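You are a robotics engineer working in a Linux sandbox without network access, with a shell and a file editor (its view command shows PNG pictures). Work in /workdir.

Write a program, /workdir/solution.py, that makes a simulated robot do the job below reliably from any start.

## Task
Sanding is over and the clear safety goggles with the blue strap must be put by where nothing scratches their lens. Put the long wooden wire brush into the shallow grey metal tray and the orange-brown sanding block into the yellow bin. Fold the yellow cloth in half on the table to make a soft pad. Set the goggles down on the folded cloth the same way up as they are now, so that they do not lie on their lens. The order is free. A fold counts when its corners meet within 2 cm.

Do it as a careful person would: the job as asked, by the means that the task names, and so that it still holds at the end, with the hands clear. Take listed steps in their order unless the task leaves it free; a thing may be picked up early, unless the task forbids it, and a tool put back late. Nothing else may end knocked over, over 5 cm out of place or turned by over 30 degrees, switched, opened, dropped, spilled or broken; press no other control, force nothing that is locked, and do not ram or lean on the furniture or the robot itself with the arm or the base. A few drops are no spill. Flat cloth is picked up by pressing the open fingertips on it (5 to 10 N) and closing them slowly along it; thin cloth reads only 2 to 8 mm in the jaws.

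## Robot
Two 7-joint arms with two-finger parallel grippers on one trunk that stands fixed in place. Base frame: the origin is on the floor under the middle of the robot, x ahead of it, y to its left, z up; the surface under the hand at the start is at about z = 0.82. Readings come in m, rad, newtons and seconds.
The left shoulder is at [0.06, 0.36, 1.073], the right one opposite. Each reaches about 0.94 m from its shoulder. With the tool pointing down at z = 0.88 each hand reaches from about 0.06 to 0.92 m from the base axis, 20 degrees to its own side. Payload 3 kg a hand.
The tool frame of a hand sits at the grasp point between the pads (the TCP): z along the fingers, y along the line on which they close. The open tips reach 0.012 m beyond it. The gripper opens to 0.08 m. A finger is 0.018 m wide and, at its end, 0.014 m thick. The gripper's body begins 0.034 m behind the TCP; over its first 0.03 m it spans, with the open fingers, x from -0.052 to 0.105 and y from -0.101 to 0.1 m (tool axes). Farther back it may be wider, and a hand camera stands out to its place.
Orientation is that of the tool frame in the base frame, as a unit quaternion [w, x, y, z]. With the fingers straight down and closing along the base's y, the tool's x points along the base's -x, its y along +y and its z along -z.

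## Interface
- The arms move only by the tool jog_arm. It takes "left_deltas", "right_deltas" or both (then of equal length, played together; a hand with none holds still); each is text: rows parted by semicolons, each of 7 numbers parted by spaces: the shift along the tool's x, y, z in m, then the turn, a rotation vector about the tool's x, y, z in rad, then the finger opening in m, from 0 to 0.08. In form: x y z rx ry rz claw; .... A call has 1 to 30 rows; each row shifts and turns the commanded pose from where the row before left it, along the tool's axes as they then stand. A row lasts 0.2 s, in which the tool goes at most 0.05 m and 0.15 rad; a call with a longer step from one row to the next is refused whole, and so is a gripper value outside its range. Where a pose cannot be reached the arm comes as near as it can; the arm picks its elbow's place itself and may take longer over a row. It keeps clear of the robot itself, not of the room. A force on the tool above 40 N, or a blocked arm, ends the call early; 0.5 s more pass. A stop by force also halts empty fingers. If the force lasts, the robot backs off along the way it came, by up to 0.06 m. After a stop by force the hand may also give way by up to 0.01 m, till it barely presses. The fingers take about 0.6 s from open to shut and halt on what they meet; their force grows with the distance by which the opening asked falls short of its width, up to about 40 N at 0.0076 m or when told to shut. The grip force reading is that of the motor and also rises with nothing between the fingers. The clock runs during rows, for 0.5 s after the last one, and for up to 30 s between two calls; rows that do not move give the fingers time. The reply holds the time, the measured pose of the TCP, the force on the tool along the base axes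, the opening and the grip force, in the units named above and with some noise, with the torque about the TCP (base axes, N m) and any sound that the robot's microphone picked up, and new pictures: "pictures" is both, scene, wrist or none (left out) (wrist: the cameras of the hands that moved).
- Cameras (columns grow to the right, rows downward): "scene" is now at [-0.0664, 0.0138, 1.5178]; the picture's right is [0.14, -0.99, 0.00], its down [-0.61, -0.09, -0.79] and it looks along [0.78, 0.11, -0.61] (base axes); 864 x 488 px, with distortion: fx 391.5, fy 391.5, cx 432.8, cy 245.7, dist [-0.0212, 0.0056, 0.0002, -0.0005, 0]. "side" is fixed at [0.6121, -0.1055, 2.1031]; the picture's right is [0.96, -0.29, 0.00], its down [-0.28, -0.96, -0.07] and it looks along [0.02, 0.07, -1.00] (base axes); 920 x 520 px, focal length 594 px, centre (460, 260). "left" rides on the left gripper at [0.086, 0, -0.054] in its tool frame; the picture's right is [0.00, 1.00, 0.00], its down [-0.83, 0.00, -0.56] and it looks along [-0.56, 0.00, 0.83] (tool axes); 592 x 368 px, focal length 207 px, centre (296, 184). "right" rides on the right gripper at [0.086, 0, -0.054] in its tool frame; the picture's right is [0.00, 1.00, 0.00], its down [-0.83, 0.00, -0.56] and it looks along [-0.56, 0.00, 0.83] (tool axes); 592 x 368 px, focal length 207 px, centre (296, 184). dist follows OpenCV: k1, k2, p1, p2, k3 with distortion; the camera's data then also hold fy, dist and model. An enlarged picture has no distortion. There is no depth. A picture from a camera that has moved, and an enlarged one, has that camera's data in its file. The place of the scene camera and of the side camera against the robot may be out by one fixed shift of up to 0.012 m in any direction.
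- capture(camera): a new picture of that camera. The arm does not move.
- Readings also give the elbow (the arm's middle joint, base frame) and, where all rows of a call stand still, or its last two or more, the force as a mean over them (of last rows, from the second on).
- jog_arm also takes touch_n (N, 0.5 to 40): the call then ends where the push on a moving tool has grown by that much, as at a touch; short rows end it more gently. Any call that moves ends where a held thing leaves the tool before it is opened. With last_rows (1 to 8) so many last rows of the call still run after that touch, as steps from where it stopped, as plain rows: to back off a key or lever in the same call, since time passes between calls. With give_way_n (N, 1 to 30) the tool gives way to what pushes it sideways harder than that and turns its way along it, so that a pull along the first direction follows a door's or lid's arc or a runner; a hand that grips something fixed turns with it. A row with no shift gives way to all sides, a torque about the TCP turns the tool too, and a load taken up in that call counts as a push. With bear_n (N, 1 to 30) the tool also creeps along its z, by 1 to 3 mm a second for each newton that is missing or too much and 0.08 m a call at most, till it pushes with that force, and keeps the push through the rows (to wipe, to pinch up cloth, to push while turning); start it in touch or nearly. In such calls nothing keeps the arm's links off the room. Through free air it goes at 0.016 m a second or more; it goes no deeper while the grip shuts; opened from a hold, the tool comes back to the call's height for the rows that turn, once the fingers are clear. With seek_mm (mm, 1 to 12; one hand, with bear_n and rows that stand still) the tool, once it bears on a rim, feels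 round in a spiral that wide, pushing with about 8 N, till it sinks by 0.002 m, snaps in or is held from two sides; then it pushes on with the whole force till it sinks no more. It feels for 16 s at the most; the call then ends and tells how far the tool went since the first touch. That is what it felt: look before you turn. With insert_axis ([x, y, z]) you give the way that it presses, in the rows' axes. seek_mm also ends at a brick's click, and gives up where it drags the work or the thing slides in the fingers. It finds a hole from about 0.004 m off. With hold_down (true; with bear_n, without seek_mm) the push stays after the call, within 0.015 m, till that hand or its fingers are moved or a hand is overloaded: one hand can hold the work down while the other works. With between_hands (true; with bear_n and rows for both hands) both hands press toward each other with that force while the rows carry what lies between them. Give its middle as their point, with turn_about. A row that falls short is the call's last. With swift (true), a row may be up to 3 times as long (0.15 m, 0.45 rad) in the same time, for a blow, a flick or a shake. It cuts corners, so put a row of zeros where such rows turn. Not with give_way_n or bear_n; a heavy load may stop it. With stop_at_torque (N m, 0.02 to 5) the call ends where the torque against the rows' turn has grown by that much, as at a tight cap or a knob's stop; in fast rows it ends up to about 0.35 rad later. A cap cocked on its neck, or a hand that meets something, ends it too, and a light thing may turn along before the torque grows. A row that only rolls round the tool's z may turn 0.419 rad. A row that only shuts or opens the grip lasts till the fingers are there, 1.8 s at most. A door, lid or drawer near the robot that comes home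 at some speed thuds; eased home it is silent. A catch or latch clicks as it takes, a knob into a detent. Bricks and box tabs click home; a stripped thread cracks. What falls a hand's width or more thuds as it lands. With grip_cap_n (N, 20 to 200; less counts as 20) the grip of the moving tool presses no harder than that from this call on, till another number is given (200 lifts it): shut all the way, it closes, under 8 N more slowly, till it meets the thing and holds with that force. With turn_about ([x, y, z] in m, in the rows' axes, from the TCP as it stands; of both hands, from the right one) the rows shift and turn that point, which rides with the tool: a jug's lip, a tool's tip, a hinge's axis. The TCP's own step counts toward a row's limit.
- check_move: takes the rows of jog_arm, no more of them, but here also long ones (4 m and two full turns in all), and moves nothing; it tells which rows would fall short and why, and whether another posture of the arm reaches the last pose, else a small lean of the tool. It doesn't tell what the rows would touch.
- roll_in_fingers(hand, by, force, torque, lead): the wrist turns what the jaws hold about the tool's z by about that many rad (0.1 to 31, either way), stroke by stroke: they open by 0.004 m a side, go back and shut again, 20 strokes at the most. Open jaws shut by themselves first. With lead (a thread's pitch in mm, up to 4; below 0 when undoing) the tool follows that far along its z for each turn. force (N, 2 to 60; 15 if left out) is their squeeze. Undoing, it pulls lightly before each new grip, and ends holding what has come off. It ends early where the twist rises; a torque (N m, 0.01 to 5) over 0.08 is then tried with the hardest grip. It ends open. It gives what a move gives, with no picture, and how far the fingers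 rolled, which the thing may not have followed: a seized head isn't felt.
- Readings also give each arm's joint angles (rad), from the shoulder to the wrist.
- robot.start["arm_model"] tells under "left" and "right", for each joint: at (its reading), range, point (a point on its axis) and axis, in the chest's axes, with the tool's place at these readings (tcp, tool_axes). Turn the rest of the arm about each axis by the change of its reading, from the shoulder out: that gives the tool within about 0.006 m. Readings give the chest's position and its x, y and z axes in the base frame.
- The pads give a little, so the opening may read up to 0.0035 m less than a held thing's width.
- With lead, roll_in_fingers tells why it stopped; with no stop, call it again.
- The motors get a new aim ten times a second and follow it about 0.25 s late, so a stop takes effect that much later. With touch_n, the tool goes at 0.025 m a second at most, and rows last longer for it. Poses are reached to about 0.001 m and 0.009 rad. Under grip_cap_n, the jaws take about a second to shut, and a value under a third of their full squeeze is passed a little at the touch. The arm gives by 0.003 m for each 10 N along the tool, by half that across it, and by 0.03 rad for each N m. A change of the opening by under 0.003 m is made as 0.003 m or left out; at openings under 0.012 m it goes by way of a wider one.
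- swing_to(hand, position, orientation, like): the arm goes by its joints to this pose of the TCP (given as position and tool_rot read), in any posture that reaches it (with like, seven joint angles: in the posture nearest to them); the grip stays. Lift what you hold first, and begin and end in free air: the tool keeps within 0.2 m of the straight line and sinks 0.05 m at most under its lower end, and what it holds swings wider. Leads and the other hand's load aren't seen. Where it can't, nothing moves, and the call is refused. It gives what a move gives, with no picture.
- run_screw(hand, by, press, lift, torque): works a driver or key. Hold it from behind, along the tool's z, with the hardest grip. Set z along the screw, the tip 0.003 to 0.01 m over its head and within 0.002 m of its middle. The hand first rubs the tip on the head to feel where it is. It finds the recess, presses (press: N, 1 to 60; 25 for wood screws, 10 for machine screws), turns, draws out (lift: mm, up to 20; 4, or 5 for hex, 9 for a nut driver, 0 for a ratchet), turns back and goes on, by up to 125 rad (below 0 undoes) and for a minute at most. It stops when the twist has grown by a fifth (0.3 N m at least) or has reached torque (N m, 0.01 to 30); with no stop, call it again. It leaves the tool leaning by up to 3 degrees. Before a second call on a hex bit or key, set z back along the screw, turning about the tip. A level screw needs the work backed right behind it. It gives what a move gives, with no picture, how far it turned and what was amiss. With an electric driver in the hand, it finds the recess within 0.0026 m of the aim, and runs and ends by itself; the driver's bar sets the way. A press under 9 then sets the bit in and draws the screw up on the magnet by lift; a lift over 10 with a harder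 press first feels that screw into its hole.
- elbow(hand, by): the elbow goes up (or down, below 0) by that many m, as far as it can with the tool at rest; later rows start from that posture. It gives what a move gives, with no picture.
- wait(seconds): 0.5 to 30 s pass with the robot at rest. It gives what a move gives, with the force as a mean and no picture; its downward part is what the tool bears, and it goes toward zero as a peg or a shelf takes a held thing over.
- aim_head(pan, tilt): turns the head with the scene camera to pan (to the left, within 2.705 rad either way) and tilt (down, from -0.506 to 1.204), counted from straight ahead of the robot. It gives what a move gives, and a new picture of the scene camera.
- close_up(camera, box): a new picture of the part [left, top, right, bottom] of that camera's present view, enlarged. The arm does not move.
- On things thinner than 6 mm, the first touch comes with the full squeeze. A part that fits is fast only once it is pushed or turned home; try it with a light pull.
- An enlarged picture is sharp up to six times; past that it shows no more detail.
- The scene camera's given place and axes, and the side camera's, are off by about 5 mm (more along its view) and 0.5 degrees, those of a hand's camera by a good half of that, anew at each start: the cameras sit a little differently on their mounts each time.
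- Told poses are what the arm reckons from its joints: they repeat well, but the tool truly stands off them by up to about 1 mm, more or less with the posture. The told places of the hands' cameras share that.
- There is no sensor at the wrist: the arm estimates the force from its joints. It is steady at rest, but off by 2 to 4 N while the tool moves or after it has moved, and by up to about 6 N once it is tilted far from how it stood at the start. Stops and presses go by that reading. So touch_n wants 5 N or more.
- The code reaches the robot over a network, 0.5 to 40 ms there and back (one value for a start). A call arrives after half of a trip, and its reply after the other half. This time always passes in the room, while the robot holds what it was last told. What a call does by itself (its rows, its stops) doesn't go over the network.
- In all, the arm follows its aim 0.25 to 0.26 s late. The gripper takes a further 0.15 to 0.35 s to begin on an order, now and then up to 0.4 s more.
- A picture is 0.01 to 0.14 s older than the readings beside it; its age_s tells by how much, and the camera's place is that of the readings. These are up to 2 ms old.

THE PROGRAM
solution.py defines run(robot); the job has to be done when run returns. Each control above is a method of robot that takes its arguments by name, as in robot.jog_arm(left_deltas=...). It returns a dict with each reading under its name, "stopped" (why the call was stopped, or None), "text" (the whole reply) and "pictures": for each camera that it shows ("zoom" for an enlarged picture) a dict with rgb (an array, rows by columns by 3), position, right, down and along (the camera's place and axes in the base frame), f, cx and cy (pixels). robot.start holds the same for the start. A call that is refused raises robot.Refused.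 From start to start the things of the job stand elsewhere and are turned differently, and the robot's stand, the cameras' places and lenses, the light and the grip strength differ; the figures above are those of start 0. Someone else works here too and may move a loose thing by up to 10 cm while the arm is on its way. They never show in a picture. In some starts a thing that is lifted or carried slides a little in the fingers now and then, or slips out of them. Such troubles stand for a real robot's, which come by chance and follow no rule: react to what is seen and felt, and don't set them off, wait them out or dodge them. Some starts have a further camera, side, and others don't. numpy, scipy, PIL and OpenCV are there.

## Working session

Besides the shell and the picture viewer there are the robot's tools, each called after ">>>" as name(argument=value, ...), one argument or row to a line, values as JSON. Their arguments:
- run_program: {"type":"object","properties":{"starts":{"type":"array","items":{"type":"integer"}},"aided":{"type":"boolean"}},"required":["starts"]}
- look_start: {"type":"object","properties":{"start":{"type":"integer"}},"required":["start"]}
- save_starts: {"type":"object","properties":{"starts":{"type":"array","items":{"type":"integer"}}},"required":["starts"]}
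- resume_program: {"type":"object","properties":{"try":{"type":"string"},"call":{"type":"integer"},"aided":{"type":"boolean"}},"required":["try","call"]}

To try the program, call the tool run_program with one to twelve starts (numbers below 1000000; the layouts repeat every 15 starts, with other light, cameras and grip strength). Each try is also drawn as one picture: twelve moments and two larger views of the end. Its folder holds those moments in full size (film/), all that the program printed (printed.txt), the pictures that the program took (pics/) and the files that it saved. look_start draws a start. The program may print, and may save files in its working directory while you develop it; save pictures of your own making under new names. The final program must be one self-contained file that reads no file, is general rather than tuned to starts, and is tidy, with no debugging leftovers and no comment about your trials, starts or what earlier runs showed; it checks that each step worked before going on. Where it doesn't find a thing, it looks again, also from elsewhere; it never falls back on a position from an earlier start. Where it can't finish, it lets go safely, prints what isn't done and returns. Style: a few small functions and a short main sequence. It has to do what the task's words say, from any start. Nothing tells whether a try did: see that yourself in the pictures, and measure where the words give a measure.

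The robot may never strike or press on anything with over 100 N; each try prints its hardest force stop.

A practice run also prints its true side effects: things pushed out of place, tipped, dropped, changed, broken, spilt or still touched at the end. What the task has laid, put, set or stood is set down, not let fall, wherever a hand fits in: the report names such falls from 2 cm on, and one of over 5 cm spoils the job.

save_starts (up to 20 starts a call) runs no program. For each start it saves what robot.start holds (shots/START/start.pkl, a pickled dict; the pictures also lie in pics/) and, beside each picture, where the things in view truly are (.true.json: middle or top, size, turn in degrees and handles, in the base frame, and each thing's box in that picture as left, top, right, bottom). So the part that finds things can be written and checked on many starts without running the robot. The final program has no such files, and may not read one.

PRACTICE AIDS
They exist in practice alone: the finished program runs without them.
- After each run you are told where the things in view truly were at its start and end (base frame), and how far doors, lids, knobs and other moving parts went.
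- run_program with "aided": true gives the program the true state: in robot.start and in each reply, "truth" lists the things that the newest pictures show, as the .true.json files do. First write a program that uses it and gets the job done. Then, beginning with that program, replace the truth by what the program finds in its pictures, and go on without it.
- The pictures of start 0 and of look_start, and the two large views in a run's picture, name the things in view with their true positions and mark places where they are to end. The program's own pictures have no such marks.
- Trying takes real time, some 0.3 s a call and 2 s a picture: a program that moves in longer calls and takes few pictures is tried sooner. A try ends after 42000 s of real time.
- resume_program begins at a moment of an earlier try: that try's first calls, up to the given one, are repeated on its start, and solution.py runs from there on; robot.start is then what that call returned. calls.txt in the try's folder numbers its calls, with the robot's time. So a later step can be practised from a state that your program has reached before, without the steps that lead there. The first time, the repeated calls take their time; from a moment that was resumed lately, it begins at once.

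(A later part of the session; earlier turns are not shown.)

```bash
cd /workdir; cat dev/p5_bench.py dev/p6_job.py
```

```text
# ---------------------------------------------------------------- the bench

WATCH = {"left": (0.44, 0.56, 1.2, -0.6, 0, 0), "right": (0.44, -0.62, 1.2, 0.6, 0, 0)}
SURVEY = ({"left": (0.44, 0.24, 1.22, 0, 0, -0.17), "right": (0.46, -0.27, 1.22, 0, 0, -0.17)},
          {"left": (0.7, 0.27, 1.15, 0, 0, 0), "right": (0.72, -0.28, 1.15, 0, 0, 0)},
          {"left": (0.42, 0.08, 1.12, 0.6, 0, 0), "right": (0.58, -0.55, 1.15, 0.9, 0, 0)})
MAP_X = MAP_CORNER[0] + MAP_CELL * np.arange(MAP_SIZE[0])


def coloured_cells(views):
    """The map's cells that look yellow or blue."""
    return np.any([view.from_above(view.likeness(colour), MAP_CORNER, MAP_SIZE, TABLE, MAP_CELL) > 0.5
                   for view in views for colour in ("yellow", "deep yellow", "blue")], 0)


def far_edge_of(views):
    """The bench's far edge, which shows against the yellow cabinet behind it."""
    cells = cv2.morphologyEx(np.uint8(coloured_cells(views)), cv2.MORPH_CLOSE, np.ones((7, 7)))
    rows = cells[cells[:, MAP_X > 1.12].mean(1) > 0.6]
    if len(rows) < 20:
        return None
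    return np.percentile([MAP_X[(row == 0) & (MAP_X < 1.12)].max() for row in rows], 30)


class Bench:
    """What is known of the things on the bench, and the looks that keep it up to date."""

    def __init__(self, robot):
        self.robot, self.arms = robot, Arms(robot)
        self.grey = {hand: grey_of(robot.start["pictures"][hand]) for hand in HANDS}
        self.names = ["cloth", "bin", "tray", "block", "brush", "goggles"]
        self.places, self.held, self.failed = {}, {}, []
        self.far_edge, self.fixtures = None, None

    def view(self, hand):
        hiding = []
        for each in HANDS:
            pose = self.arms.pose(each)
            parts = [BODY] + fingers(self.arms.width(each)) + (self.held[each].parts if each in self.held else [])
            hiding += [pose[:3] + part @ axes_of(pose).T for part in parts + ([] if each == hand else [WRIST] + FITTINGS)]
        return View(self.robot.capture(camera=hand)["pictures"][hand], self.grey[hand], hiding)

    def loose(self):
        return [name for name in self.names if name not in [load.name for load in self.held.values()]]

    def find(self, name, views, anywhere=False):
        """Finds a thing near its last place or anywhere in these views. Tells whether it was seen."""
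        if not anywhere and name not in self.places:
            return False
        fits = [locate(view, name, np.array([self.far_edge - 0.3, view.eye[1], 0]), 0.34, self.far_edge) if anywhere
                else locate(view, name, self.places[name], 0.12, self.far_edge) for view in views]
        fit, place = max(fits, key=lambda fit: fit[0])
        if fit > SHAPES[name].least_fit:
            self.places[name] = place
        return fit > SHAPES[name].least_fit

    def follow(self, views, names):
        """Notes the new place of those things that are clearly seen to have been moved."""
        for name in set(names) & set(self.loose()) & set(self.places):
            old = self.places[name]
            fit, place = max((locate(view, name, old, 0.12, self.far_edge) for view in views), key=lambda fit: fit[0])
            if fit > SHAPES[name].least_fit + 0.12 and np.linalg.norm(place[:2] - old[:2]) > 0.02:
                self.places[name] = place

    def look(self, hand, names):
        """Looks for things with this hand's camera, and for those that it misses with the other one."""
        view = self.view(hand)
        self.follow([view], [name for name, place in self.places.items()
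                             if name not in names and np.linalg.norm(place[:2] - self.arms.pose(hand)[:2]) < 0.25])
        missed = [name for name in names if not self.find(name, [view])]
        if missed:
            view = self.view(OTHER[hand])
            missed = [name for name in missed if not self.find(name, [view])]
        return not missed

    def survey(self, names):
        """Looks over the whole bench, from other places too while one of these things stays unseen."""
        for stations in SURVEY:
            self.arms.travel(stations)
            views = [self.view(hand) for hand in HANDS]
            self.far_edge = self.far_edge or far_edge_of(views)
            if self.far_edge:
                self.follow(views, set(self.names) - set(names))
                names = [name for name in names if not (self.find(name, views) or self.find(name, views, anywhere=True))]
                if self.fixtures is None and "cloth" in self.places and "bin" in self.places:
                    self.map_fixtures(views)
                if not names and self.fixtures is not None:
                    return
        raise Trouble("cannot see the " + " or the ".join(names or ["bench"]))

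    def map_fixtures(self, views):
        """Maps the other coloured things, the bench's front lip and the wall behind it."""
        known = sum(view.outline([np.vstack(SHAPES[name].solid)], place, MAP_CORNER, MAP_SIZE, TABLE, MAP_CELL, 0.02)
                    for view in views for name, place in self.places.items())
        others = cv2.morphologyEx(np.uint8(coloured_cells(views) & (known == 0)), cv2.MORPH_OPEN, np.ones((9, 9)))
        self.fixtures = np.float32(TABLE + 0.042 * others * (MAP_X < self.far_edge - 0.02))
        self.fixtures[:, MAP_X < self.far_edge - 0.597] = TABLE + 0.066
        self.fixtures[:, MAP_X > self.far_edge + 0.072] = 2

    def maps(self, rooms, name=None):
        """Heights that the hand has to stay above: one map for each room left round all but the named thing."""
        things = {other: self.places[other] for other in self.loose() if other in self.places and other not in ("cloth", "pad")}
        own = grown(height_map({name: things.pop(name)}), 2) + 0.002 if name in things else 0
        others = np.maximum(height_map(things), self.fixtures)
        return [np.maximum(own, np.maximum(grown(others + (others > TABLE + 0.01) * np.float32(room / 2), round(room / MAP_CELL)), TABLE + 0.003))
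                for room in rooms]

    def free_spots(self, name, towards):
        """Bare places on the bench to put a thing by, cheapest where it is near and well in reach of a shoulder."""
        taken = np.float32(self.fixtures > TABLE + 0.01)
        for other, place in self.places.items():
            if other != name:
                fill(taken, (placed(np.vstack(SHAPES[other].solid), place)[:, :2] - MAP_CORNER) / MAP_CELL)
        room = cv2.distanceTransform(np.uint8(taken == 0), cv2.DIST_L2, 5) * MAP_CELL
        sideways = [place[1] for place in self.places.values()]
        spots = combos(np.arange(self.far_edge - 0.55, self.far_edge - 0.05, 0.02), np.arange(min(sideways), max(sideways), 0.02),
                       np.radians(np.arange(0, 360, 30)))
        rim = box_points(name) @ [1, 1j, 0]
        rims = (spots[:, 0] + 1j * spots[:, 1])[:, None] + np.exp(1j * spots[:, 2:]) * np.unique(rim)
        free = room[map_cells(np.dstack([rims.real, rims.imag]))].min(1)
        cost = (np.maximum(np.linalg.norm(spots[:, :2] - towards[:2], axis=1) - 0.74, 0) / 0.025 + np.maximum(0.035 - free, 0) / 0.01
                + np.linalg.norm(spots[:, :2] - self.places[name][:2], axis=1) / 0.1)
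        spots = np.c_[spots, np.zeros(len(spots)), cost][(free > 0.012) & (rims.real.max(1) < self.far_edge - 0.01)]
        return spots[np.argsort(spots[:, 4])[:80]]


# ---------------------------------------------------------------- taking and putting

Load = namedtuple("Load", "name grip height parts points")


def planner(bench, name, handle):
    """Gives a function that finds a grip's best pose at some spots, on the bench as it now is."""
    maps, points = bench.maps(CLEARANCES, name), hand_points(handle.opening)
    return lambda grip, spots, taking=False: best_pose(grip, spots, maps, points, bench.failed, taking)


def ranked(bench, plans):
    """The plans that can be done, best first; the one that a hand already hovers over is favoured."""
    return sorted((plan._replace(cost=plan.cost + awkwardness(plan.grip) - 0.7 * close(plan.pose + HOVER, bench.arms.pose(plan.grip.hand), 0.03, 0.2))
                   for plan in plans if np.isfinite(plan.cost)), key=lambda plan: plan.cost)


def plan_dragging(bench, name):
    """Where the fingertips can press on top of a thing, with the hand leaning out toward it."""
    best, place, plans = planner(bench, name, FINGERTIPS), bench.places[name], []
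    for grip in grips_of(FINGERTIPS):
        out = place[:2] - shoulder(grip.hand)[:2]
        plans.append(best(grip, np.array([[*place[:2], np.arctan2(out[1], out[0]), 0, 0]]), True))
    plans = ranked(bench, plans)
    if not plans:
        raise Trouble(f"no hand reaches the {name}")
    return plans[0]


def plan_taking(bench, name):
    """The best grip for the whole way, or for putting the thing by where a better grip can be had."""
    best, grips = planner(bench, name, HANDLES[name]), grips_of(HANDLES[name])
    here, there = np.r_[bench.places[name], 0, 0][None], goal_spots(name, bench.places[GOALS[name].name])
    takes = ranked(bench, [best(grip, here, True) for grip in grips])
    if not takes:
        return plan_dragging(bench, name)
    direct = min((take._replace(cost=take.cost + best(take.grip, there).cost) for take in takes), key=lambda plan: plan.cost)
    if direct.cost > 7:
        last = min((best(grip, there) for grip in grips), key=lambda plan: plan.cost + awkwardness(plan.grip))
        if not np.isfinite(last.cost):
            raise Trouble(f"no pose reaches the {GOALS[name].name}")
        spots = bench.free_spots(name, shoulder(last.grip.hand))
        relay = min((take._replace(cost=take.cost + best(take.grip, spots).cost, spot=shoulder(last.grip.hand)) for take in takes[:25]),
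                    key=lambda plan: plan.cost)
        if relay.cost + last.cost + awkwardness(last.grip) + 3 < direct.cost:
            return relay
    return direct._replace(spot=None) if np.isfinite(direct.cost) else plan_dragging(bench, name)


def plan_putting(bench, hand, towards):
    load = bench.held[hand]
    spots = goal_spots(load.name, bench.places[GOALS[load.name].name]) if towards is None else bench.free_spots(load.name, towards)
    spots[:, 3] += load.height
    plan = planner(bench, load.name, load.grip.handle)(load.grip, spots)
    if not np.isfinite(plan.cost):
        raise Trouble(f"no pose to set the {load.name} down")
    return plan


def hover_over(bench, name):
    """Hovers over the planned grip and looks again, until what it sees no longer changes the plan."""
    arms, plan = bench.arms, plan_taking(bench, name)
    for _ in range(5):
        hand = plan.grip.hand
        arms.travel({OTHER[hand]: WATCH[OTHER[hand]]})
        arms.travel({hand: plan.pose + HOVER})
        if not bench.look(hand, [name]):
            bench.failed.append(plan.pose)
            raise Trouble(f"the {name} is not seen from above")
        plan = plan_taking(bench, name)
        if close(arms.pose(plan.grip.hand), plan.pose + HOVER, 0.025, 0.18):
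            arms.claw[hand] = plan.grip.handle.opening
            arms.go({hand: [plan.pose + HOVER]})
            return plan
    raise Trouble("the plan keeps changing")


def drag(bench, name, plan):
    """Draws a thing toward a free spot, with the fingertips pressed on its top."""
    arms, hand = bench.arms, plan.grip.hand
    way = bench.free_spots(name, shoulder(hand))[0, :2] - bench.places[name][:2]
    way = np.r_[way * min(1, 0.09 / np.linalg.norm(way)), 0, 0, 0, 0]
    arms.move({hand: [plan.pose + HOVER * 0.1]}, 0.005, touch_n=8)
    arms.move({hand: [plan.pose - HOVER * 0.08]}, 0.002, touch_n=6)
    pressed = arms.pose(hand) - HOVER * 0.015
    arms.move({hand: [pressed, pressed + way]}, 0.006)
    arms.go({hand: [pressed + way + HOVER]}, 0.025)


def take(bench, name, plan):
    """Goes down, grips the thing and checks that it is in the jaws."""
    arms, hand, handle = bench.arms, plan.grip.hand, plan.grip.handle
    if arms.move({hand: [plan.pose]}, 0.005, touch_n=8) and arms.pose(hand)[2] > plan.pose[2] + 0.004:
        bench.failed.append(plan.pose)
        raise Trouble(f"the hand met something on its way down to the {name}")
    arms.grip({hand: 0}, grip_cap_n=handle.squeeze)
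    if not handle.widths[0] < arms.width(hand) < handle.widths[1]:
        raise Trouble(f"the jaws missed the {name}")
    level = plan.pose * [1, 1, 1, 1, 0, 1]
    *parts, points = [(placed(part, bench.places[name]) - level[:3]) @ axes_of(level) for part in SHAPES[name].solid + [box_points(name)]]
    bench.held[hand] = Load(name, plan.grip, plan.pose[2] - TABLE - handle.height, parts, points)


def carry(bench, hand, pose):
    """Brings the load over a pose, no higher than it takes to clear what stands on the way."""
    load, way = bench.held[hand], route(hand, bench.arms.pose(hand), pose)
    poses = np.linspace(way[:-1], way[1:], 15).reshape(-1, 6) * [1, 1, 0, 1, 1, 1]
    height = rises(poses, np.r_[hand_points(load.grip.handle.opening), load.points], bench.maps([0.02])).max() + 0.02
    bench.arms.travel({hand: np.r_[pose[:2], np.clip(height, pose[2] + 0.03, pose[2] + 0.14), pose[3:]]})
    if bench.arms.width(hand) < load.grip.handle.widths[0]:
        raise Trouble(f"the {load.name} slipped out")


def put(bench, hand, towards):
    """Sets the held thing down in its goal, or on a free spot towards a point, and lets go."""
    arms, name = bench.arms, bench.held[hand].name
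    for _ in range(3):
        carry(bench, hand, plan_putting(bench, hand, towards).pose)
        if towards is None:
            bench.look(hand, [GOALS[name].name])
        plan = plan_putting(bench, hand, towards)
        carry(bench, hand, plan.pose)
        (arms.move({hand: [plan.pose + HOVER * 0.15]}, 0.005, touch_n=8)
         or arms.move({hand: [plan.pose - HOVER * 0.02]}, 0.002, touch_n=5))
        if arms.pose(hand)[2] < plan.pose[2] + 0.018:
            arms.grip({hand: HANDLES[name].opening})
            bench.places[name] = plan.spot[:3]
            del bench.held[hand]
            return arms.go({hand: [plan.pose + HOVER]}, 0.025)
        bench.failed.append(plan.pose)
    raise Trouble(f"something is in the way under the {name}")


def let_go(bench):
    """Sets down whatever is still held, on a free spot if one is in reach, and lifts the open hands."""
    arms = bench.arms
    for hand in HANDS:
        if hand in bench.held and arms.width(hand) > 0.008:
            try:
                put(bench, hand, shoulder(hand))
            except Trouble:
                arms.move({hand: [np.r_[arms.pose(hand)[:2], TABLE + 0.02, arms.pose(hand)[3:]]]}, 0.004, touch_n=6)
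        bench.held.pop(hand, None)
        if arms.claw[hand] < 0.03:
            arms.grip({hand: OPEN})
        if arms.pose(hand)[2] < TABLE + 0.14:
            arms.move({hand: [arms.pose(hand) + HOVER]}, 0.025)


def in_goal(bench, name):
    goal = GOALS[name]
    return margin(name, bench.places[name], bench.places[goal.name]) > -goal.slack


def put_away(bench, name):
    """Brings a thing to its goal, in as many grips as it takes, until it is seen there."""
    pair = [name, GOALS[name].name]
    reason, seen = f"the {name} is not seen in its place", all(each in bench.places for each in pair)
    for _ in range(7):
        try:
            if not seen:
                bench.survey(pair)
                seen = True
            if in_goal(bench, name):
                return
            plan = hover_over(bench, name)
            if plan.grip.handle is FINGERTIPS:
                drag(bench, name, plan)
            else:
                take(bench, name, plan)
                put(bench, plan.grip.hand, plan.spot)
            seen = bench.look(plan.grip.hand, pair if in_goal(bench, name) else [name])
        except Trouble as trouble:
            print(f"{name}: {trouble}")
            reason, seen = trouble, False
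            let_go(bench)
    if not (seen and in_goal(bench, name)):
        raise Trouble(reason)
```

```bash
cd /workdir; cat dev/p7_cloth.py dev/p8_main.py dev/devlog.py dev/build.sh dev/lg.sh
```

```text
# ---------------------------------------------------------------- folding

# The way of the pinched middle line as (forward, up): lifted till both halves hang, then laid down as it is drawn away.
LIFT = np.array([(0, 0.145), (-0.11, 0.145)])
LAY_DOWN = np.array([(-0.09, 0.125), (-0.03, 0.104), (0.03, 0.064), (0.075, 0.03), (0.09, 0.024)])
PINCH, PINCHED = 0.06, (0.0012, 0.0068)


def cloth_corners(view, place, side):
    """The far and the near corner on one side of the cloth."""
    corner, size = place[:2] - 0.22, (440, 440)
    yellow = cv2.morphologyEx(np.uint8(view.from_above(view.likeness("yellow"), corner, size, TABLE + 0.001) > 0.4), cv2.MORPH_OPEN, np.ones((3, 3)))
    points = corner + 0.001 * np.argwhere(yellow & view.outline(CLOTH, place, corner, size, TABLE, 0.001, 0.02))[:, ::-1]
    if not len(points):
        raise Trouble("the cloth is not seen from above")
    ways = turned([(1, side, 0), (-1, side, 0)], wrapped(place[2], np.pi / 2))[:, :2]
    return points[np.argmax(points @ ways.T, axis=0)]


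def pinch_poses(middles, inset):
    """Poses for pinching a little inside the middles of the two side edges, with the cameras outward."""
    across = (middles["left"] - middles["right"]) / np.linalg.norm(middles["left"] - middles["right"])
    yaw = np.arctan2(across[1], across[0]) - np.pi / 2
    return {hand: np.r_[middles[hand] - SIDE[hand] * inset[hand] * across, TABLE + 0.001, yaw - SIDE[hand] * np.pi / 2, 0, 0] for hand in HANDS}


def along(poses, way):
    """Both hands' paths for a way of (forward, up) points."""
    yaw = poses["left"][3] + np.pi / 2
    return {hand: pose + np.array([[ahead * np.cos(yaw), ahead * np.sin(yaw), up, 0, 0, 0] for ahead, up in way]) for hand, pose in poses.items()}


def plan_fold(bench, middles):
    """The pinching poses and the way to lay the cloth down that keep the hands off its neighbours."""
    maps, points = bench.maps([0.008]), hand_points(PINCH)
    for left, right, shift in sorted(itertools.product((0, 0.015, 0.03, 0.045), (0, 0.015, 0.03), (0, -0.03, 0.03, -0.06, -0.09)),
                                     key=lambda option: 4 * option[0] + 4 * option[1] + abs(option[2])):
        poses, lay_down = pinch_poses(middles, {"left": 0.025 + left, "right": 0.025 + right}), LAY_DOWN + [shift, 0]
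        if left + right < 0.05 and all(rises(path, points, maps).max() < 0.003 for path in along(poses, [(0, 0.013), *lay_down]).values()):
            return poses, lay_down
    raise Trouble("something stands too near the cloth")


def hover_over_cloth(bench):
    """Hovers over both side edges of the cloth and gives their middles."""
    place = bench.places["cloth"]
    rough = {hand: placed([0, 0.13 * SIDE[hand], 0], [*place[:2], wrapped(place[2], np.pi / 2)])[:2] for hand in HANDS}
    hover = {hand: pose + HOVER * 1.2 for hand, pose in pinch_poses(rough, dict.fromkeys(HANDS, 0.025)).items()}
    bench.arms.claw.update(dict.fromkeys(HANDS, PINCH))
    bench.arms.travel(hover)
    corners = {hand: cloth_corners(bench.view(hand), place, SIDE[hand]) for hand in HANDS}
    if any(np.linalg.norm(corners[hand].mean(0) - rough[hand]) > 0.018 for hand in HANDS):
        raise Trouble("the cloth is not where it was")
    return {hand: corners[hand].mean(0) for hand in HANDS}


def stroke(arms, start, end):
    """Moves the fingers of both hands slowly along the cloth while they press on it."""
    rows = [[0, 0, 0, 0, 0, 0.003 * (-1) ** row, opening] for row, opening in enumerate(np.linspace(start, end, 11)[1:])]
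    arms.jog(dict.fromkeys(HANDS, rows + [[0] * 6 + [end]]), bear_n=8, grip_cap_n=200)
    arms.claw.update(dict.fromkeys(HANDS, end))


def pinched(arms):
    return all(PINCHED[0] < arms.width(hand) < PINCHED[1] for hand in HANDS)


def pinch(bench, poses):
    """Pinches the middle line, and checks that each hand has as much cloth before it as behind it."""
    arms = bench.arms
    arms.go(along(poses, [(0, 0.15), (0, 0.09)]))
    arms.move(along(poses, [(0, 0.016)]), 0.005, touch_n=8)
    if any(arms.pose(hand)[2] > TABLE + 0.021 for hand in HANDS):
        raise Trouble("a hand met something on its way down to the cloth")
    arms.jog(dict.fromkeys(HANDS, [[0] * 6 + [PINCH]] * 5), bear_n=8)
    stroke(arms, PINCH, 0)
    ends = [(cloth_corners(bench.view(hand), bench.places["cloth"], SIDE[hand]) - arms.pose(hand)[:2]) @ axes_of(poses[hand])[:2, 1] for hand in HANDS]
    if not pinched(arms) or np.abs(np.sum(ends, axis=1)).max() > 0.014:
        stroke(arms, 0, PINCH)
        raise Trouble("the pinch was uneven")


def fold(bench):
    arms = bench.arms
    for attempt in range(4):
        try:
            bench.survey(["cloth"])
            poses, lay_down = plan_fold(bench, hover_over_cloth(bench))
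            pinch(bench, poses)
            arms.go(along(poses, LIFT + [(0, 0), (lay_down[0, 0] - LAY_DOWN[0, 0], 0)]), 0.015)
            arms.jog(dict.fromkeys(HANDS, [[0] * 7] * 2))
            arms.go(along(poses, lay_down), 0.012)
            arms.grip(dict.fromkeys(HANDS, 0.05))
            arms.go(along(poses, [(lay_down[-1, 0], 0.16)]), 0.03)
            break
        except Trouble as trouble:
            print(f"cloth: {trouble}")
            let_go(bench)
    else:
        raise Trouble("the cloth could not be pinched")
    bench.names[0] = "pad"
    del bench.places["cloth"]
    bench.survey(["pad"])


def run(robot):
    bench = Bench(robot)
    steps = [("finding the things", lambda: bench.survey(bench.names)),
             ("block into the bin", lambda: put_away(bench, "block")),
             ("brush into the tray", lambda: put_away(bench, "brush")),
             ("folding the cloth", lambda: fold(bench)),
             ("goggles onto the cloth", lambda: put_away(bench, "goggles")),
             ("looking it over", lambda: bench.survey(["brush", "tray", "goggles", "pad", "bin"]))]
    for label, step in steps:
        try:
            step()
        except Trouble as trouble:
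            print(f"Not done: {label} ({trouble})")
            let_go(bench)


# ---- development logging
import pickle, time as _time
_N={'brush':'wire brush','block':'sanding block','goggles':'safety goggles','tray':'plug tray','bin':'parts bin','cloth':'polishing cloth','pad':'polishing cloth'}
class _L: n=0; truth={}; f=None; t=0; views=[]; cur={}; bench=None
def _log(*a):
    print(f'[{_L.n:3d} {_L.t:5.1f}]',*a,file=_L.f,flush=True)
def _fp(p): return ' '.join(f'{v*1000:.0f}' for v in p[:3])+' ypr '+' '.join(f'{v:.0f}' for v in np.degrees(wrapped(p[[3,5,4]])))
class _Over(Exception): pass
BUDGET=190
class _Spy:
    def __init__(s,r):
        s._r=r; s.start=r.start; s.Refused=r.Refused; s._t(r.start)
    def _t(s,r):
        _L.cur={t['name']:t for t in r.get('truth') or []}; _L.t=r.get('t',_L.t); held=[_N[l.name] for l in _L.bench.held.values()] if _L.bench else []
        for k,t in _L.cur.items():
            o=_L.truth.get(k)
            if o and 'centre' in t and k not in held and k!='wheel weight' and k!='car sponge' and np.linalg.norm(np.subtract(t['centre'],o['centre']))>0.012: _log('  ** MOVED',k,o['centre'],'->',t['centre'],t.get('yaw'),t.get('tilt'))
        _L.truth.update(_L.cur)
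    def __getattr__(s,k):
        def call(**kw):
            if _L.n>BUDGET: raise _Over()
            r=getattr(s._r,k)(**kw); _L.n+=1; s._t(r)
            if k=='jog_arm':
                o=[]
                for h in HANDS:
                    if h+'_deltas' in kw:
                        w,x,y,z=r[h+'_tool_rot']; p=np.r_[r[h+'_position'],(Rotation.from_quat([x,y,z,w])*Rotation.from_matrix(DOWN)).as_euler('ZXY')]
                        o.append(f"{h[0]}x{kw[h+'_deltas'].count(';')+1} {_fp(p)} w{r[h+'_grip_width']*1000:.1f} F{np.round(r[h+'_ft_force']).astype(int).tolist()} j{np.round(r[h+'_joint angles'],1).tolist()}")
                extra=[l for l in r['text'].splitlines() if any(w in l.lower() for w in('sound','heard','short','thud'))]
                _log(' | '.join(o),{a:b for a,b in kw.items() if 'deltas' not in a} or '',(r['stopped'] or '')[:90],*extra)
            elif k!='capture': _log(k,kw if k!='check_move' else '',r.get('stopped') or '')
            return r
        return call
def _tp(name):
    t=_L.cur.get(_N[name])
    if not t: return None
    return np.array([*t['centre'][:2],np.radians(t.get('yaw',0))]),t
_locate=locate
def locate(view,name,near,radius,*a,**k):
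    fit,place=_locate(view,name,near,radius,*a,**k); t=_tp(name); e=''
    if t: e=f"err {np.round((place-t[0])[:2]*1000)} {np.degrees(wrapped(place[2]-t[0][2],SHAPES[name].period)):.0f} tilt {t[1].get('tilt')} z {t[1].get('foot_top_z')}"
    if fit>0.3: _log(f'   fit {name} {fit:.2f} r{radius} {np.round(place[:2]*1000)} {np.degrees(wrapped(place[2])):.0f}',e)
    return fit,place
_vi=View.__init__
def _vinit(s,p,g,h=()): _L.hiding=h; _vi(s,p,g,h)
View.__init__=_vinit
def _inhand(b,h):
    t=_L.cur.get(_N[b.held[h].name])
    if not t: return '?'
    p=b.arms.pose(h); return f"at {np.round((np.array(t['centre'])-p[:3])@axes_of(p*[1,1,1,1,0,0])*1000)} yaw {np.degrees(wrapped(np.radians(t['yaw'])-p[3],np.pi)):.0f} tilt {t['tilt']}"
_grip=Arms.grip
def _g(s,o,**k):
    if list(o.values())==[0]: _L.bench.view(list(o)[0]); _log(' (bottom view)')
    return _grip(s,o,**k)
Arms.grip=_g
_cc=cloth_corners
def cloth_corners(v,p,side):
    c=_cc(v,p,side); t=_L.cur.get('polishing cloth')
    if t: C=np.array(t['own_corners'])[:,:2]; _log('   corners',np.round(c*1000).tolist(),'err',[np.round((x-C[np.argmin(np.linalg.norm(C-x,axis=1))])*1000).tolist() for x in c])
    return c
_view=Bench.view
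def _v(self,hand):
    v=_view(self,hand); _L.bench=self; _log(' view',hand,*[f"HELD {l.name} {_inhand(self,h)}" for h,l in self.held.items()])
    _L.views.append(dict(n=_L.n,hand=hand,pose=self.arms.pose(hand),width=self.arms.width(hand),grey=self.grey[hand],hiding=_L.hiding,truth=_L.cur,places=dict(self.places),held={h:(l.name,l.parts) for h,l in self.held.items()}))
    pickle.dump(_L.views,open('views.pkl','wb'))
    return v
Bench.view=_v
def _wrap(name):
    f=globals()[name]
    def g(*a,**k):
        t0=_time.process_time()
        try: r=f(*a,**k)
        except Trouble as e: _log(name,'TROUBLE',e); raise
        if isinstance(r,Plan): _log(f'  {name} cost {r.cost:.1f} {r.grip.hand} s{r.grip.along*1000:.0f} {_fp(r.pose)} r{stretch(r.grip.hand,r.pose):.3f}','RELAY' if name=='plan_taking' and r.spot is not None else '',f'{_time.process_time()-t0:.1f}s')
        else: _log(name,'done',[x for x in a if isinstance(x,str)])
        return r
    globals()[name]=g
for _k in ('plan_taking','plan_putting','take','put','let_go','put_away','fold','pinch','drag'):
    if _k in globals(): _wrap(_k)
_run=run
def run(robot):
    _L.f=open('log.txt','w')
    try: _run(_Spy(robot))
    except _Over: print('OVER BUDGET')
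    print('calls',_L.n,'t',_L.t,'cpu',round(_time.process_time()))
cd /workdir/dev && cat p1_*.py p2_*.py p3_*.py p4_*.py p5_*.py p6_*.py p7_*.py p8_*.py > main.py
if [ "$1" = dev ]; then cat main.py devlog.py > ../solution.py; fi
if [ "$1" = final ]; then cp main.py ../solution.py; fi
# usage: lg.sh run [from] [to]  compact log
sed -E 's/ j\[[^]]*\]//g; s/the force on the tool changed.*/TOUCH/; s/ tilt (0|1|None) z .*//; s/\. / /g; s/\.\]/]/g; s/ +/ /g' /workdir/runs/$1*/log.txt | awk -v a=${2:-0} -v b=${3:-999} '{n=$0; sub(/^\[ */,"",n); n=n+0; if(n>=a&&n<=b)print}' | cut -c1-175
```

```bash
cd /workdir; ls runs | tail -20; ls runs/013_start28; cat dev/data.py dev/t_fit.py dev/sub.py; cat /tmp/ov.py; cat /tmp/col3.py
```

```text
008_start15
008_start16
008_start17
008_start18
008_start19
008_start20
008_start22
008_start23
008_start25
008_start26
009_start15
009_start16
009_start17
009_start18
009_start19
009_start20
009_start22
009_start23
012_start19
013_start28
calls.txt
film
film.png
log.txt
pics
printed.txt
solution.py
views.pkl
import sys,glob,pickle,json,os,time; sys.path.insert(0,'/workdir/dev')
import lib, main as M
from main import *
NAMES={'brush':'wire brush','block':'sanding block','goggles':'safety goggles','tray':'plug tray','bin':'parts bin','cloth':'polishing cloth'}
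def things(s):
    T={}
    for f in glob.glob(f'/workdir/shots/{s%15}/pics/*.true.json'):
        for t in json.load(open(f))['things']: T[t['name']]=t
    return T
def true_place(t): return np.array([*t['centre'][:2],np.radians(t.get('yaw',-1))])
def hiding(pose,width,parts=()): return [pose[:3]+p@axes_of(pose).T for p in [BODY]+fingers(width)+list(parts)]
ALL=list(range(15))+list(range(100,140))
def shots(starts=ALL,hands=HANDS):
    for s in starts:
        class R: start=pickle.load(open(f'/workdir/shots/{s}/start.pkl','rb'))
        a=Arms(R); T=things(s)
        for h in hands:
            p=R.start['pictures'][h]
            yield f'{s}{h[0]}',p,View(p,grey_of(p),hiding(a.pose(h),.08)),T
def run_views(run,keep=lambda v:True):
    d=glob.glob(f'/workdir/runs/{run}*')[0]; V=pickle.load(open(d+'/views.pkl','rb')); P=[p for p in sorted(glob.glob(d+'/pics/*.png')) if '/000_' not in p]
    for v,f in zip(V,P):
        if not keep(v): continue
        p=lib.load(f[:-4]); hid=v.get('hiding') or hiding(v['pose'],v['width'],v['held'].get(v['hand'],(0,()))[1])
        yield f"{run}:{v['n']}:{os.path.basename(f)[:-4]}",p,View(p,v['grey'],hid),v['truth'],v
def pixels(view,pts):
    r=(pts-view.eye)@view.camera.T; return r[:,:2]/r[:,2:]
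def visible(view,name,place):
    px=pixels(view,placed(np.vstack(SHAPES[name].coloured),place)).round().astype(int)
    ok=(px[:,0]>=0)&(px[:,0]<592)&(px[:,1]>=0)&(px[:,1]<368)
    return view.clear[px[ok,1],px[ok,0]].sum()/len(px)
import sys; sys.path.insert(0,'/workdir/dev')
from data import *
from multiprocessing import Pool
cv2.setNumThreads(1)
names=sys.argv[1].split(','); starts=eval(sys.argv[2]) if len(sys.argv)>2 else ALL
def one(s):
    out=[]
    for tag,p,v,T in shots([s]):
        far=T['body repair table top']['top'][0]+0.308
        for n in names:
            tp=true_place(T[NAMES[n]]); t0=time.time()
            fit,pl=locate(v,n,np.array([0.68,0.25 if tag[-1]=='l' else -0.25,0]),0.34,far)
            inr=abs(tp[1]-(0.25 if tag[-1]=='l' else -0.25))<0.33
            out.append((n,tag,fit,*((pl-tp)[:2]*1000),np.degrees(wrapped(pl[2]-tp[2],SHAPES[n].period)),visible(v,n,tp)*inr,time.time()-t0))
    return out
R=sum(Pool(2).map(one,starts),[])
for n in names:
    r=[x for x in R if x[0]==n]; good=[x for x in r if np.hypot(x[3],x[4])<20 and abs(x[5])<15]; bad=[x for x in r if x not in good]
    vis=[x for x in good if x[6]>0.8]
    print('==',n,'good',len(good),'fit pct',np.percentile([x[2] for x in vis],[0,5,25,50,100]).round(2),'err95',np.percentile(np.abs([x[3:6] for x in vis]),95,axis=0).round(1),'time',round(np.mean([x[7] for x in r]),2))
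    F=lambda x:f'{x[1]}:{x[2]:.2f}({x[3]:.0f},{x[4]:.0f},{x[5]:.0f})v{x[6]:.1f}'
    print('  worst false',*[F(x) for x in sorted(bad,key=lambda x:-x[2])[:7]])
    print('  missed',*[F(x) for x in bad if x[6]>0.7][:10])
def sub(f,*pairs):
    f='/workdir/dev/'+f; s=open(f).read()
    for a,b in zip(pairs[::2],pairs[1::2]):
        assert a in s,(f,a); s=s.replace(a,b)
    open(f,'w').write(s)
import sys; sys.path.insert(0,'/workdir/dev')
from data import *
name,want=sys.argv[1],sys.argv[2].split(','); sh=SHAPES[name]; out=[]
for tag,p,v,T in shots(sorted({int(w[:-1]) for w in want})):
    if tag not in want: continue
    tp=true_place(T[NAMES[name]]); fit,pl=locate(v,name,tp,0.05,2); z=TABLE+np.vstack(sh.coloured)[:,2].mean()
    c=pl[:2]-[0.12,0.16]; size=(240,320)
    L=v.from_above(v.likeness(sh.colour),c,size,z); O=v.outline(sh.coloured,pl,c,size,z,0.001,sh.thickness)
    im=np.dstack([L*255,L*255,O*200]).astype('u1'); im=cv2.resize(im,None,fx=1.5,fy=1.5); cv2.putText(im,f'{tag} {fit:.2f} h{v.eye[2]-TABLE:.2f}',(2,14),0,0.5,(255,255,255)); out.append(im)
cv2.imwrite('/tmp/m.jpg',np.hstack(out))
import sys; sys.path.insert(0,'/workdir/dev')
from data import *
name,col,want=sys.argv[1],sys.argv[2],sys.argv[3].split(',')
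out=[]
for tag,p,v,T in shots(sorted({int(w[:-1]) for w in want})):
    if tag not in want: continue
    pl=true_place(T[NAMES[name]]); c=pixels(v,placed([[0,0,0.04]],pl))[0].round().astype(int)
    r=90 if name=='tray' else 66
    crop=lambda a: cv2.resize(cv2.getRectSubPix(a,(2*r,int(1.5*r)),(float(c[0]),float(c[1]))),(300,225),interpolation=cv2.INTER_CUBIC)
    a=crop(np.ascontiguousarray(p['rgb'][...,::-1])); b=crop(np.dstack([(v.likeness(col)*255).astype('u1')]*3)); cv2.putText(a,tag[-9:],(2,12),0,0.45,(0,0,255))
    out.append(np.hstack([a,b]))
while len(out)%3: out.append(out[0]*0)
cv2.imwrite(sys.argv[4],np.vstack([np.hstack(out[i:i+3]) for i in range(0,len(out),3)]))
```

View /workdir/runs/013_start28/film.png

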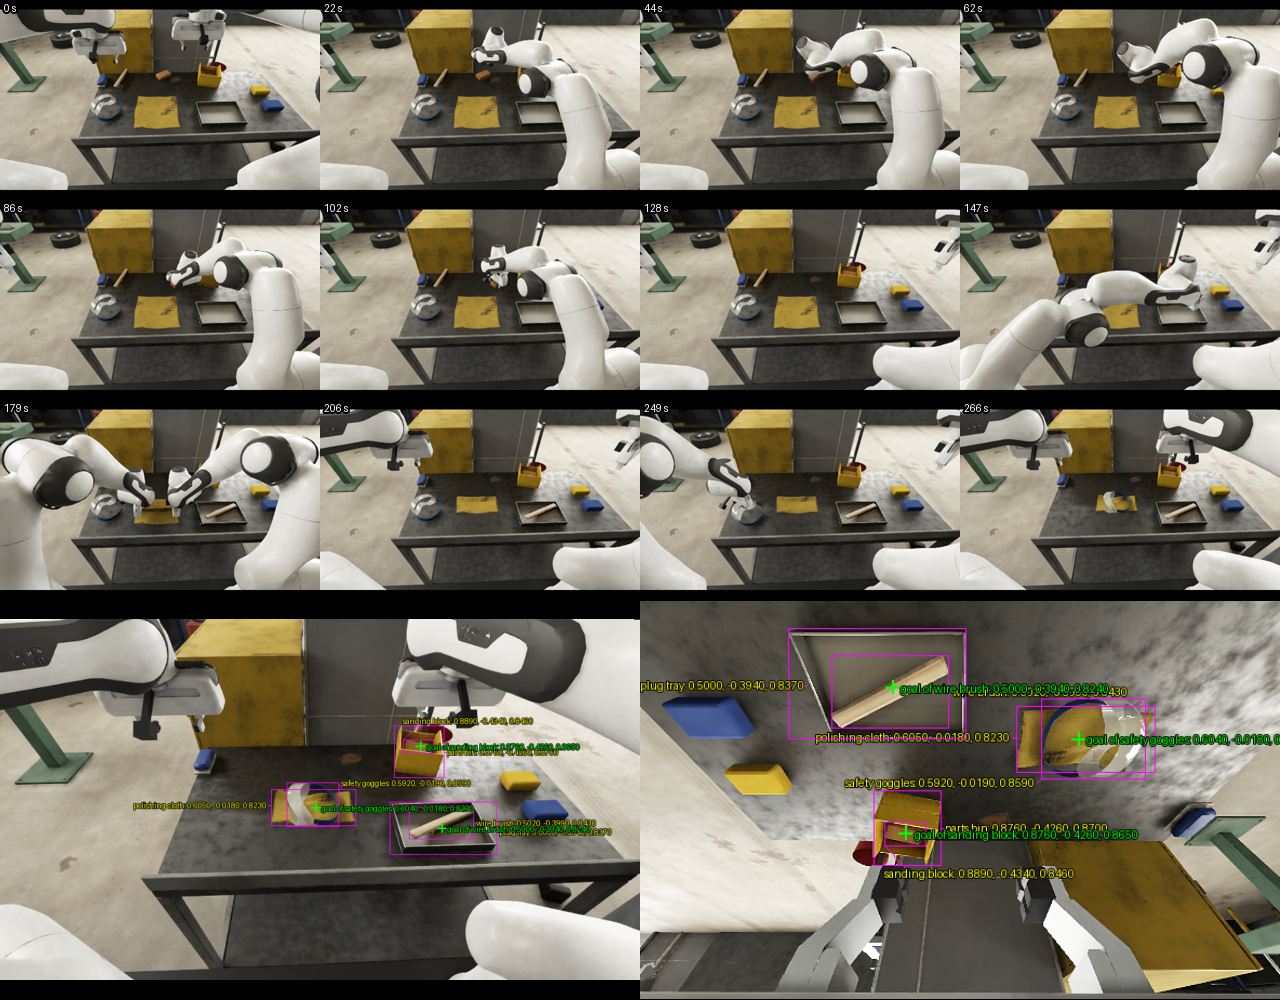

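```bash
cd /workdir; sh dev/lg.sh 013_start28 0 70
```

```text
[ 1 1.4] lx4 439 240 1220 ypr -0 -10 -0 w80.0 F[0, -1, -1] | rx4 460 -270 1220 ypr -0 -10 0 w80.0 F[0, 1, 1] 
[ 2 1.4] view left
[ 3 1.4] view right
[ 3 1.4] fit cloth 0.96 r0.34 [547 -18] 88 err [-2 0] -2
[ 3 1.4] fit cloth 0.96 r0.34 [548 -17] -1 err [-1 1] -1
[ 3 1.4] fit bin 0.72 r0.34 [ 867 -425] 70 err [-13 2] -5
[ 3 1.4] fit tray 0.73 r0.34 [ 500 -393] 90 err [-0 1] 0
[ 3 1.4] fit block 0.85 r0.34 [914 -83] 122 err [ 6 -2] -1
[ 3 1.4] fit block 0.71 r0.34 [917 -75] 127 err [9 6] 4
[ 3 1.4] fit brush 0.82 r0.34 [870 237] 166 err [ 2 -2] 0
[ 3 1.4] fit goggles 0.82 r0.34 [554 278] 141 err [-2 -3] 2
[ 3 1.4] plan_taking cost 2.1 right s-15 900 -88 872 ypr 18 -35 0 r0.697 RELAY 0.1s
[ 4 16.7] lx10 441 561 1202 ypr -35 0 0 w80.0 F[-1, -1, -1] 
[ 5 20.6] rx16 899 -88 1000 ypr 18 -35 -0 w80.0 F[-2, 2, 1] 
[ 6 20.6] view right
[ 6 20.6] fit block 0.89 r0.12 [910 -78] 123 err [2 3] 0
[ 6 20.6] plan_taking cost 1.2 right s-15 896 -83 872 ypr 18 -35 0 r0.695 RELAY 0.1s
[ 7 22.3] rx2 895 -83 1002 ypr 18 -35 0 w12.6 F[0, 1, -1] 
[ 8 27.8] ** MOVED sanding block [0.908, -0.081, 0.837] -> [0.901, -0.18, 0.837] -56.0 0
[ 8 27.8] rx25 894 -83 885 ypr 18 -35 0 w12.6 F[1, 2, 3] {'touch_n': 8} 
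[ 9 30.9] rx13 897 -82 861 ypr 18 -35 0 w12.6 F[2, 2, 1] {'touch_n': 6} 
[ 10 35.1] rx18 809 -98 860 ypr 18 -35 0 w12.6 F[2, 2, 0] 
[ 11 37.0] rx7 808 -98 990 ypr 18 -35 0 w12.6 F[1, 0, -1] 
[ 11 37.0] drag done ['block']
[ 12 37.0] view right
[ 12 37.0] fit block 0.82 r0.12 [ 904 -179] 125 err [3 1] 1
[ 12 37.0] plan_taking cost 5.8 right s24 890 -160 847 ypr 125 40 -10 r0.709 RELAY 0.4s
[ 13 44.0] rx30 823 -176 977 ypr 125 40 -10 w12.6 F[0, 1, 0] 
[ 14 45.2] rx3 890 -159 976 ypr 125 40 -10 w12.6 F[-2, 0, 1] 
[ 15 45.2] view right
[ 15 45.2] fit block 0.86 r0.12 [ 903 -183] 124 err [ 2 -3] 0
[ 15 45.2] plan_taking cost 1.0 right s-15 888 -186 872 ypr 12 -25 0 r0.681 RELAY 0.1s
[ 16 52.0] rx30 725 -219 1002 ypr 11 -25 -0 w12.6 F[2, 1, 1] 
[ 17 53.7] rx6 888 -185 1002 ypr 12 -25 -0 w12.6 F[2, 0, 1] 
[ 18 53.7] view right
[ 18 53.7] fit bin 0.37 r0.12 [ 872 -418] 73 err [-8 9] -2
[ 18 53.7] fit block 0.93 r0.12 [ 903 -178] 124 err [2 2] -0
[ 18 53.7] plan_taking cost 6.0 right s36 883 -148 847 ypr 124 40 -10 r0.709 RELAY 0.4s
[ 19 61.8] rx30 752 -182 977 ypr 124 40 -10 w12.6 F[-1, 3, 1] 
[ 20 63.4] rx5 884 -149 977 ypr 124 40 -10 w12.6 F[-1, 0, 1] 
[ 21 63.4] view right
[ 21 63.4] fit block 0.94 r0.12 [ 903 -183] 124 err [ 2 -3] -0
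[ 21 63.4] plan_taking cost 1.0 right s-15 888 -186 872 ypr 12 -25 0 r0.681 RELAY 0.1s
[ 22 70.2] rx30 725 -220 1002 ypr 12 -25 -0 w12.6 F[-2, 1, 0] 
[ 23 71.9] rx6 888 -186 1001 ypr 12 -25 -0 w12.6 F[-1, 1, 0] 
[ 24 71.9] view right
[ 24 71.9] fit bin 0.37 r0.12 [ 872 -418] 73 err [-8 9] -2
[ 24 71.9] fit block 0.91 r0.12 [ 905 -177] 123 err [4 3] -1
[ 24 71.9] plan_taking cost 0.3 right s-15 890 -180 872 ypr 12 -25 0 r0.684 RELAY 0.1s
[ 25 74.0] rx2 890 -180 1002 ypr 12 -25 -0 w12.6 F[1, 0, 0] 
[ 26 79.5] rx25 890 -179 884 ypr 12 -25 -0 w12.6 F[1, 0, 1] {'touch_n': 8} 
[ 27 82.2] rx13 890 -180 870 ypr 12 -25 0 w12.6 F[-1, 2, 2] {'touch_n': 6} stopped in row 11 (right hand): TOUCH
[ 28 86.3] ** MOVED sanding block [0.901, -0.18, 0.837] -> [0.813, -0.186, 0.837] -56.0 0
[ 28 86.3] rx18 801 -186 870 ypr 12 -25 -0 w12.6 F[1, 1, 6] 
[ 29 88.2] rx7 800 -187 995 ypr 12 -25 0 w12.6 F[1, 1, -1] 
[ 29 88.2] drag done ['block']
[ 30 88.2] view right
[ 30 88.2] fit bin 0.44 r0.12 [ 843 -402] 75 err [-37 25] -0
[ 30 88.2] fit block 0.90 r0.12 [ 821 -182] 123 err [9 5] -1
[ 30 88.2] plan_taking cost 3.7 right s36 801 -152 843 ypr -57 0 0 r0.682 0.2s
[ 31 93.8] rx18 802 -152 973 ypr -57 0 -0 w12.6 F[1, 0, -1] 
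[ 32 93.8] view right
[ 32 93.8] fit block 1.01 r0.12 [ 815 -188] 124 err [ 3 -1] -0
[ 32 93.8] plan_taking cost 2.9 right s36 795 -158 843 ypr -56 0 0 r0.675 0.2s
[ 33 95.7] rx2 795 -158 973 ypr -56 0 0 w80.0 F[0, 3, 0] 
[ 34 101.8] rx28 795 -158 844 ypr -57 0 0 w80.0 F[1, 0, 1] {'touch_n': 8} 
[ 35 101.8] view right
[ 35 101.8] (bottom view)
[ 36 103.6] rx2 795 -158 844 ypr -57 -0 -0 w65.9 F[1, 0, 1] {'grip_cap_n': 200} 
[ 36 103.6] take done ['block']
[ 36 103.6] plan_putting cost 3.2 right s36 877 -467 851 ypr 70 0 -10 r0.703 0.0s
[ 37 110.4] rx30 878 -468 976 ypr 70 -0 -10 w65.9 F[-2, 0, 0] 
[ 38 110.4] view right HELD block at [-34 -1 5] yaw 0 tilt 10
[ 38 110.4] fit bin 0.62 r0.12 [ 880 -427] 76 err [ 0 -0] 1
[ 39 110.4] view left HELD block at [-35 -1 5] yaw 0 tilt 10
[ 39 110.4] plan_putting cost 3.2 right s36 877 -467 851 ypr 70 0 -10 r0.703 0.0s
[ 40 117.5] rx23 876 -467 871 ypr 70 0 -10 w65.9 F[1, 1, 2] {'touch_n': 8} 
[ 41 120.6] rx13 876 -467 853 ypr 70 -0 -10 w65.9 F[-1, 0, 1] {'touch_n': 5} stopped in row 13 (right hand): TOUCH
[ 42 121.7] rx2 876 -467 853 ypr 70 -0 -10 w80.0 F[-1, 0, 0] 
[ 43 123.6] rx7 878 -467 980 ypr 70 -0 -10 w80.0 F[0, 1, -1] 
[ 43 123.6] put done ['right']
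[ 44 123.6] view right
[ 44 123.6] fit block 0.83 r0.12 [ 895 -422] -111 err [ 6 12] -1 tilt 7 z [0.824, 0.868]
[ 44 123.6] fit bin 0.77 r0.12 [ 876 -428] 74 err [-0 -2] -1
[ 44 123.6] put_away done ['block']
[ 44 123.6] plan_taking cost 2.2 left s27 845 244 845 ypr -14 -15 0 r0.657 0.1s
[ 45 128.5] rx16 440 -620 1200 ypr 35 -0 -0 w80.0 F[1, 1, -1] 
[ 46 132.2] lx16 845 244 975 ypr -13 -15 0 w80.0 F[0, -2, -2] 
[ 47 132.2] view left
[ 47 132.2] fit brush 0.80 r0.12 [864 239] 166 err [-4 0] -0
[ 47 132.2] plan_taking cost 1.5 left s27 839 246 845 ypr -14 -15 0 r0.651 0.1s
[ 48 133.5] lx2 839 246 975 ypr -14 -15 -0 w60.1 F[2, -3, -1] 
[ 49 139.6] lx28 837 247 846 ypr -14 -15 -0 w60.1 F[0, -2, 1] {'touch_n': 8} 
[ 50 139.6] view left
[ 50 139.6] (bottom view)
[ 51 141.0] lx2 837 247 846 ypr -14 -15 -0 w27.9 F[0, -2, 1] {'grip_cap_n': 200} 
[ 51 141.0] take done ['brush']
[ 51 141.0] plan_putting cost 1.8 left s27 489 -368 849 ypr -66 -15 0 r0.709 0.0s
[ 52 147.0] lx27 488 -368 948 ypr -66 -15 0 w27.9 F[0, -1, -2] 
[ 53 147.0] view left HELD brush at [-32 -0 7] yaw -0 tilt 0
[ 53 147.0] fit tray 0.35 r0.12 [ 498 -392] 91 err [-2 2] 1
[ 54 147.0] view right HELD brush at [-31 0 6] yaw -0 tilt 0
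[ 54 147.0] plan_putting cost 1.8 left s27 489 -368 849 ypr -66 -15 0 r0.709 0.0s
[ 55 148.7] lx2 490 -368 911 ypr -66 -15 0 w27.9 F[0, -2, -2] 
[ 56 151.2] lx10 489 -368 869 ypr -66 -15 -0 w27.9 F[1, -2, 1] {'touch_n': 8} 
[ 57 152.8] lx13 489 -369 866 ypr -66 -15 -0 w27.5 F[1, -2, 1] {'touch_n': 5} stopped in row 5 (left hand): TOUCH
[ 58 154.1] lx2 489 -369 866 ypr -66 -15 -0 w60.5 F[1, -2, 1] 
[ 59 155.8] lx6 489 -369 979 ypr -66 -15 -0 w60.5 F[0, -2, -1] 
[ 59 155.8] put done ['left']
[ 60 155.8] view left
[ 60 155.8] fit brush 0.65 r0.12 [ 498 -396] 113 err [-4 3] -1
[ 60 155.8] fit tray 0.53 r0.12 [ 499 -391] 90 err [-1 3] 0
[ 60 155.8] put_away done ['brush']
[ 61 161.4] lx21 442 239 1221 ypr -1 -10 0 w60.5 F[0, -2, -1] | rx21 460 -270 1220 ypr -0 -10 0 w80.0 F[0, 0, 0] 
[ 62 161.4] view left
[ 63 161.4] view right
[ 63 161.4] fit bin 0.79 r0.12 [ 868 -422] 70 err [-8 4] -5
[ 63 161.4] fit bin 0.64 r0.12 [ 863 -422] 71 err [-13 4] -4
[ 63 161.4] fit brush 0.86 r0.12 [ 505 -399] 114 err [3 0] 0
[ 63 161.4] fit goggles 0.86 r0.12 [554 278] 140 err [-2 -3] 1
[ 63 161.4] fit goggles 0.57 r0.12 [554 272] 128 err [-2 -9] -11
[ 63 161.4] fit block 0.72 r0.12 [ 911 -442] -109 err [22 -8] 1 tilt 7 z [0.824, 0.868]
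[ 63 161.4] fit tray 0.42 r0.12 [ 453 -347] -0 err [-47 47] 90
[ 63 161.4] fit tray 0.88 r0.12 [ 501 -393] 90 err [1 1] 0
[ 63 161.4] fit cloth 0.99 r0.12 [546 -18] -2 err [-3 0] -2
[ 63 161.4] fit cloth 0.99 r0.12 [548 -17] -2 err [-1 1] -2
[ 64 169.2] lx15 553 89 978 ypr -92 0 0 w60.5 F[1, 0, 0] | rx15 545 -122 977 ypr 88 -0 -0 w60.1 F[-2, 2, 0] 
[ 65 169.2] view left
[ 65 169.2] corners [[683.0, 106.0], [424.0, 116.0]] err [[-3.0, -0.0], [1.0, 3.0]]
[ 66 169.2] view right
[ 66 169.2] corners [[680.0, -155.0], [417.0, -145.0]] err [[-3.0, -0.0], [-2.0, 3.0]]
[ 67 170.6] lx4 554 85 911 ypr -91 -0 -0 w60.5 F[0, 0, 0] | rx4 549 -126 911 ypr 89 0 0 w60.1 F[-1, 0, 0] 
[ 68 174.4] lx16 553 86 836 ypr -91 0 -0 w60.5 F[0, 0, 0] | rx16 549 -126 838 ypr 89 0 0 w60.1 F[0, 0, 3] {'touch_n': 8} 
[ 69 176.4] lx5 554 86 834 ypr -91 0 0 w59.6 F[0, 0, 7] | rx5 549 -126 834 ypr 89 0 0 w60.1 F[-1, 3, 5] {'bear_n': 8} 
[ 70 179.1] lx11 554 86 834 ypr -91 0 0 w6.3 F[-1, 0, 9] | rx11 550 -126 834 ypr 89 -0 0 w2.5 F[1, 1, 6] {'bear_n': 8, 'grip_cap_n': 200} 
```

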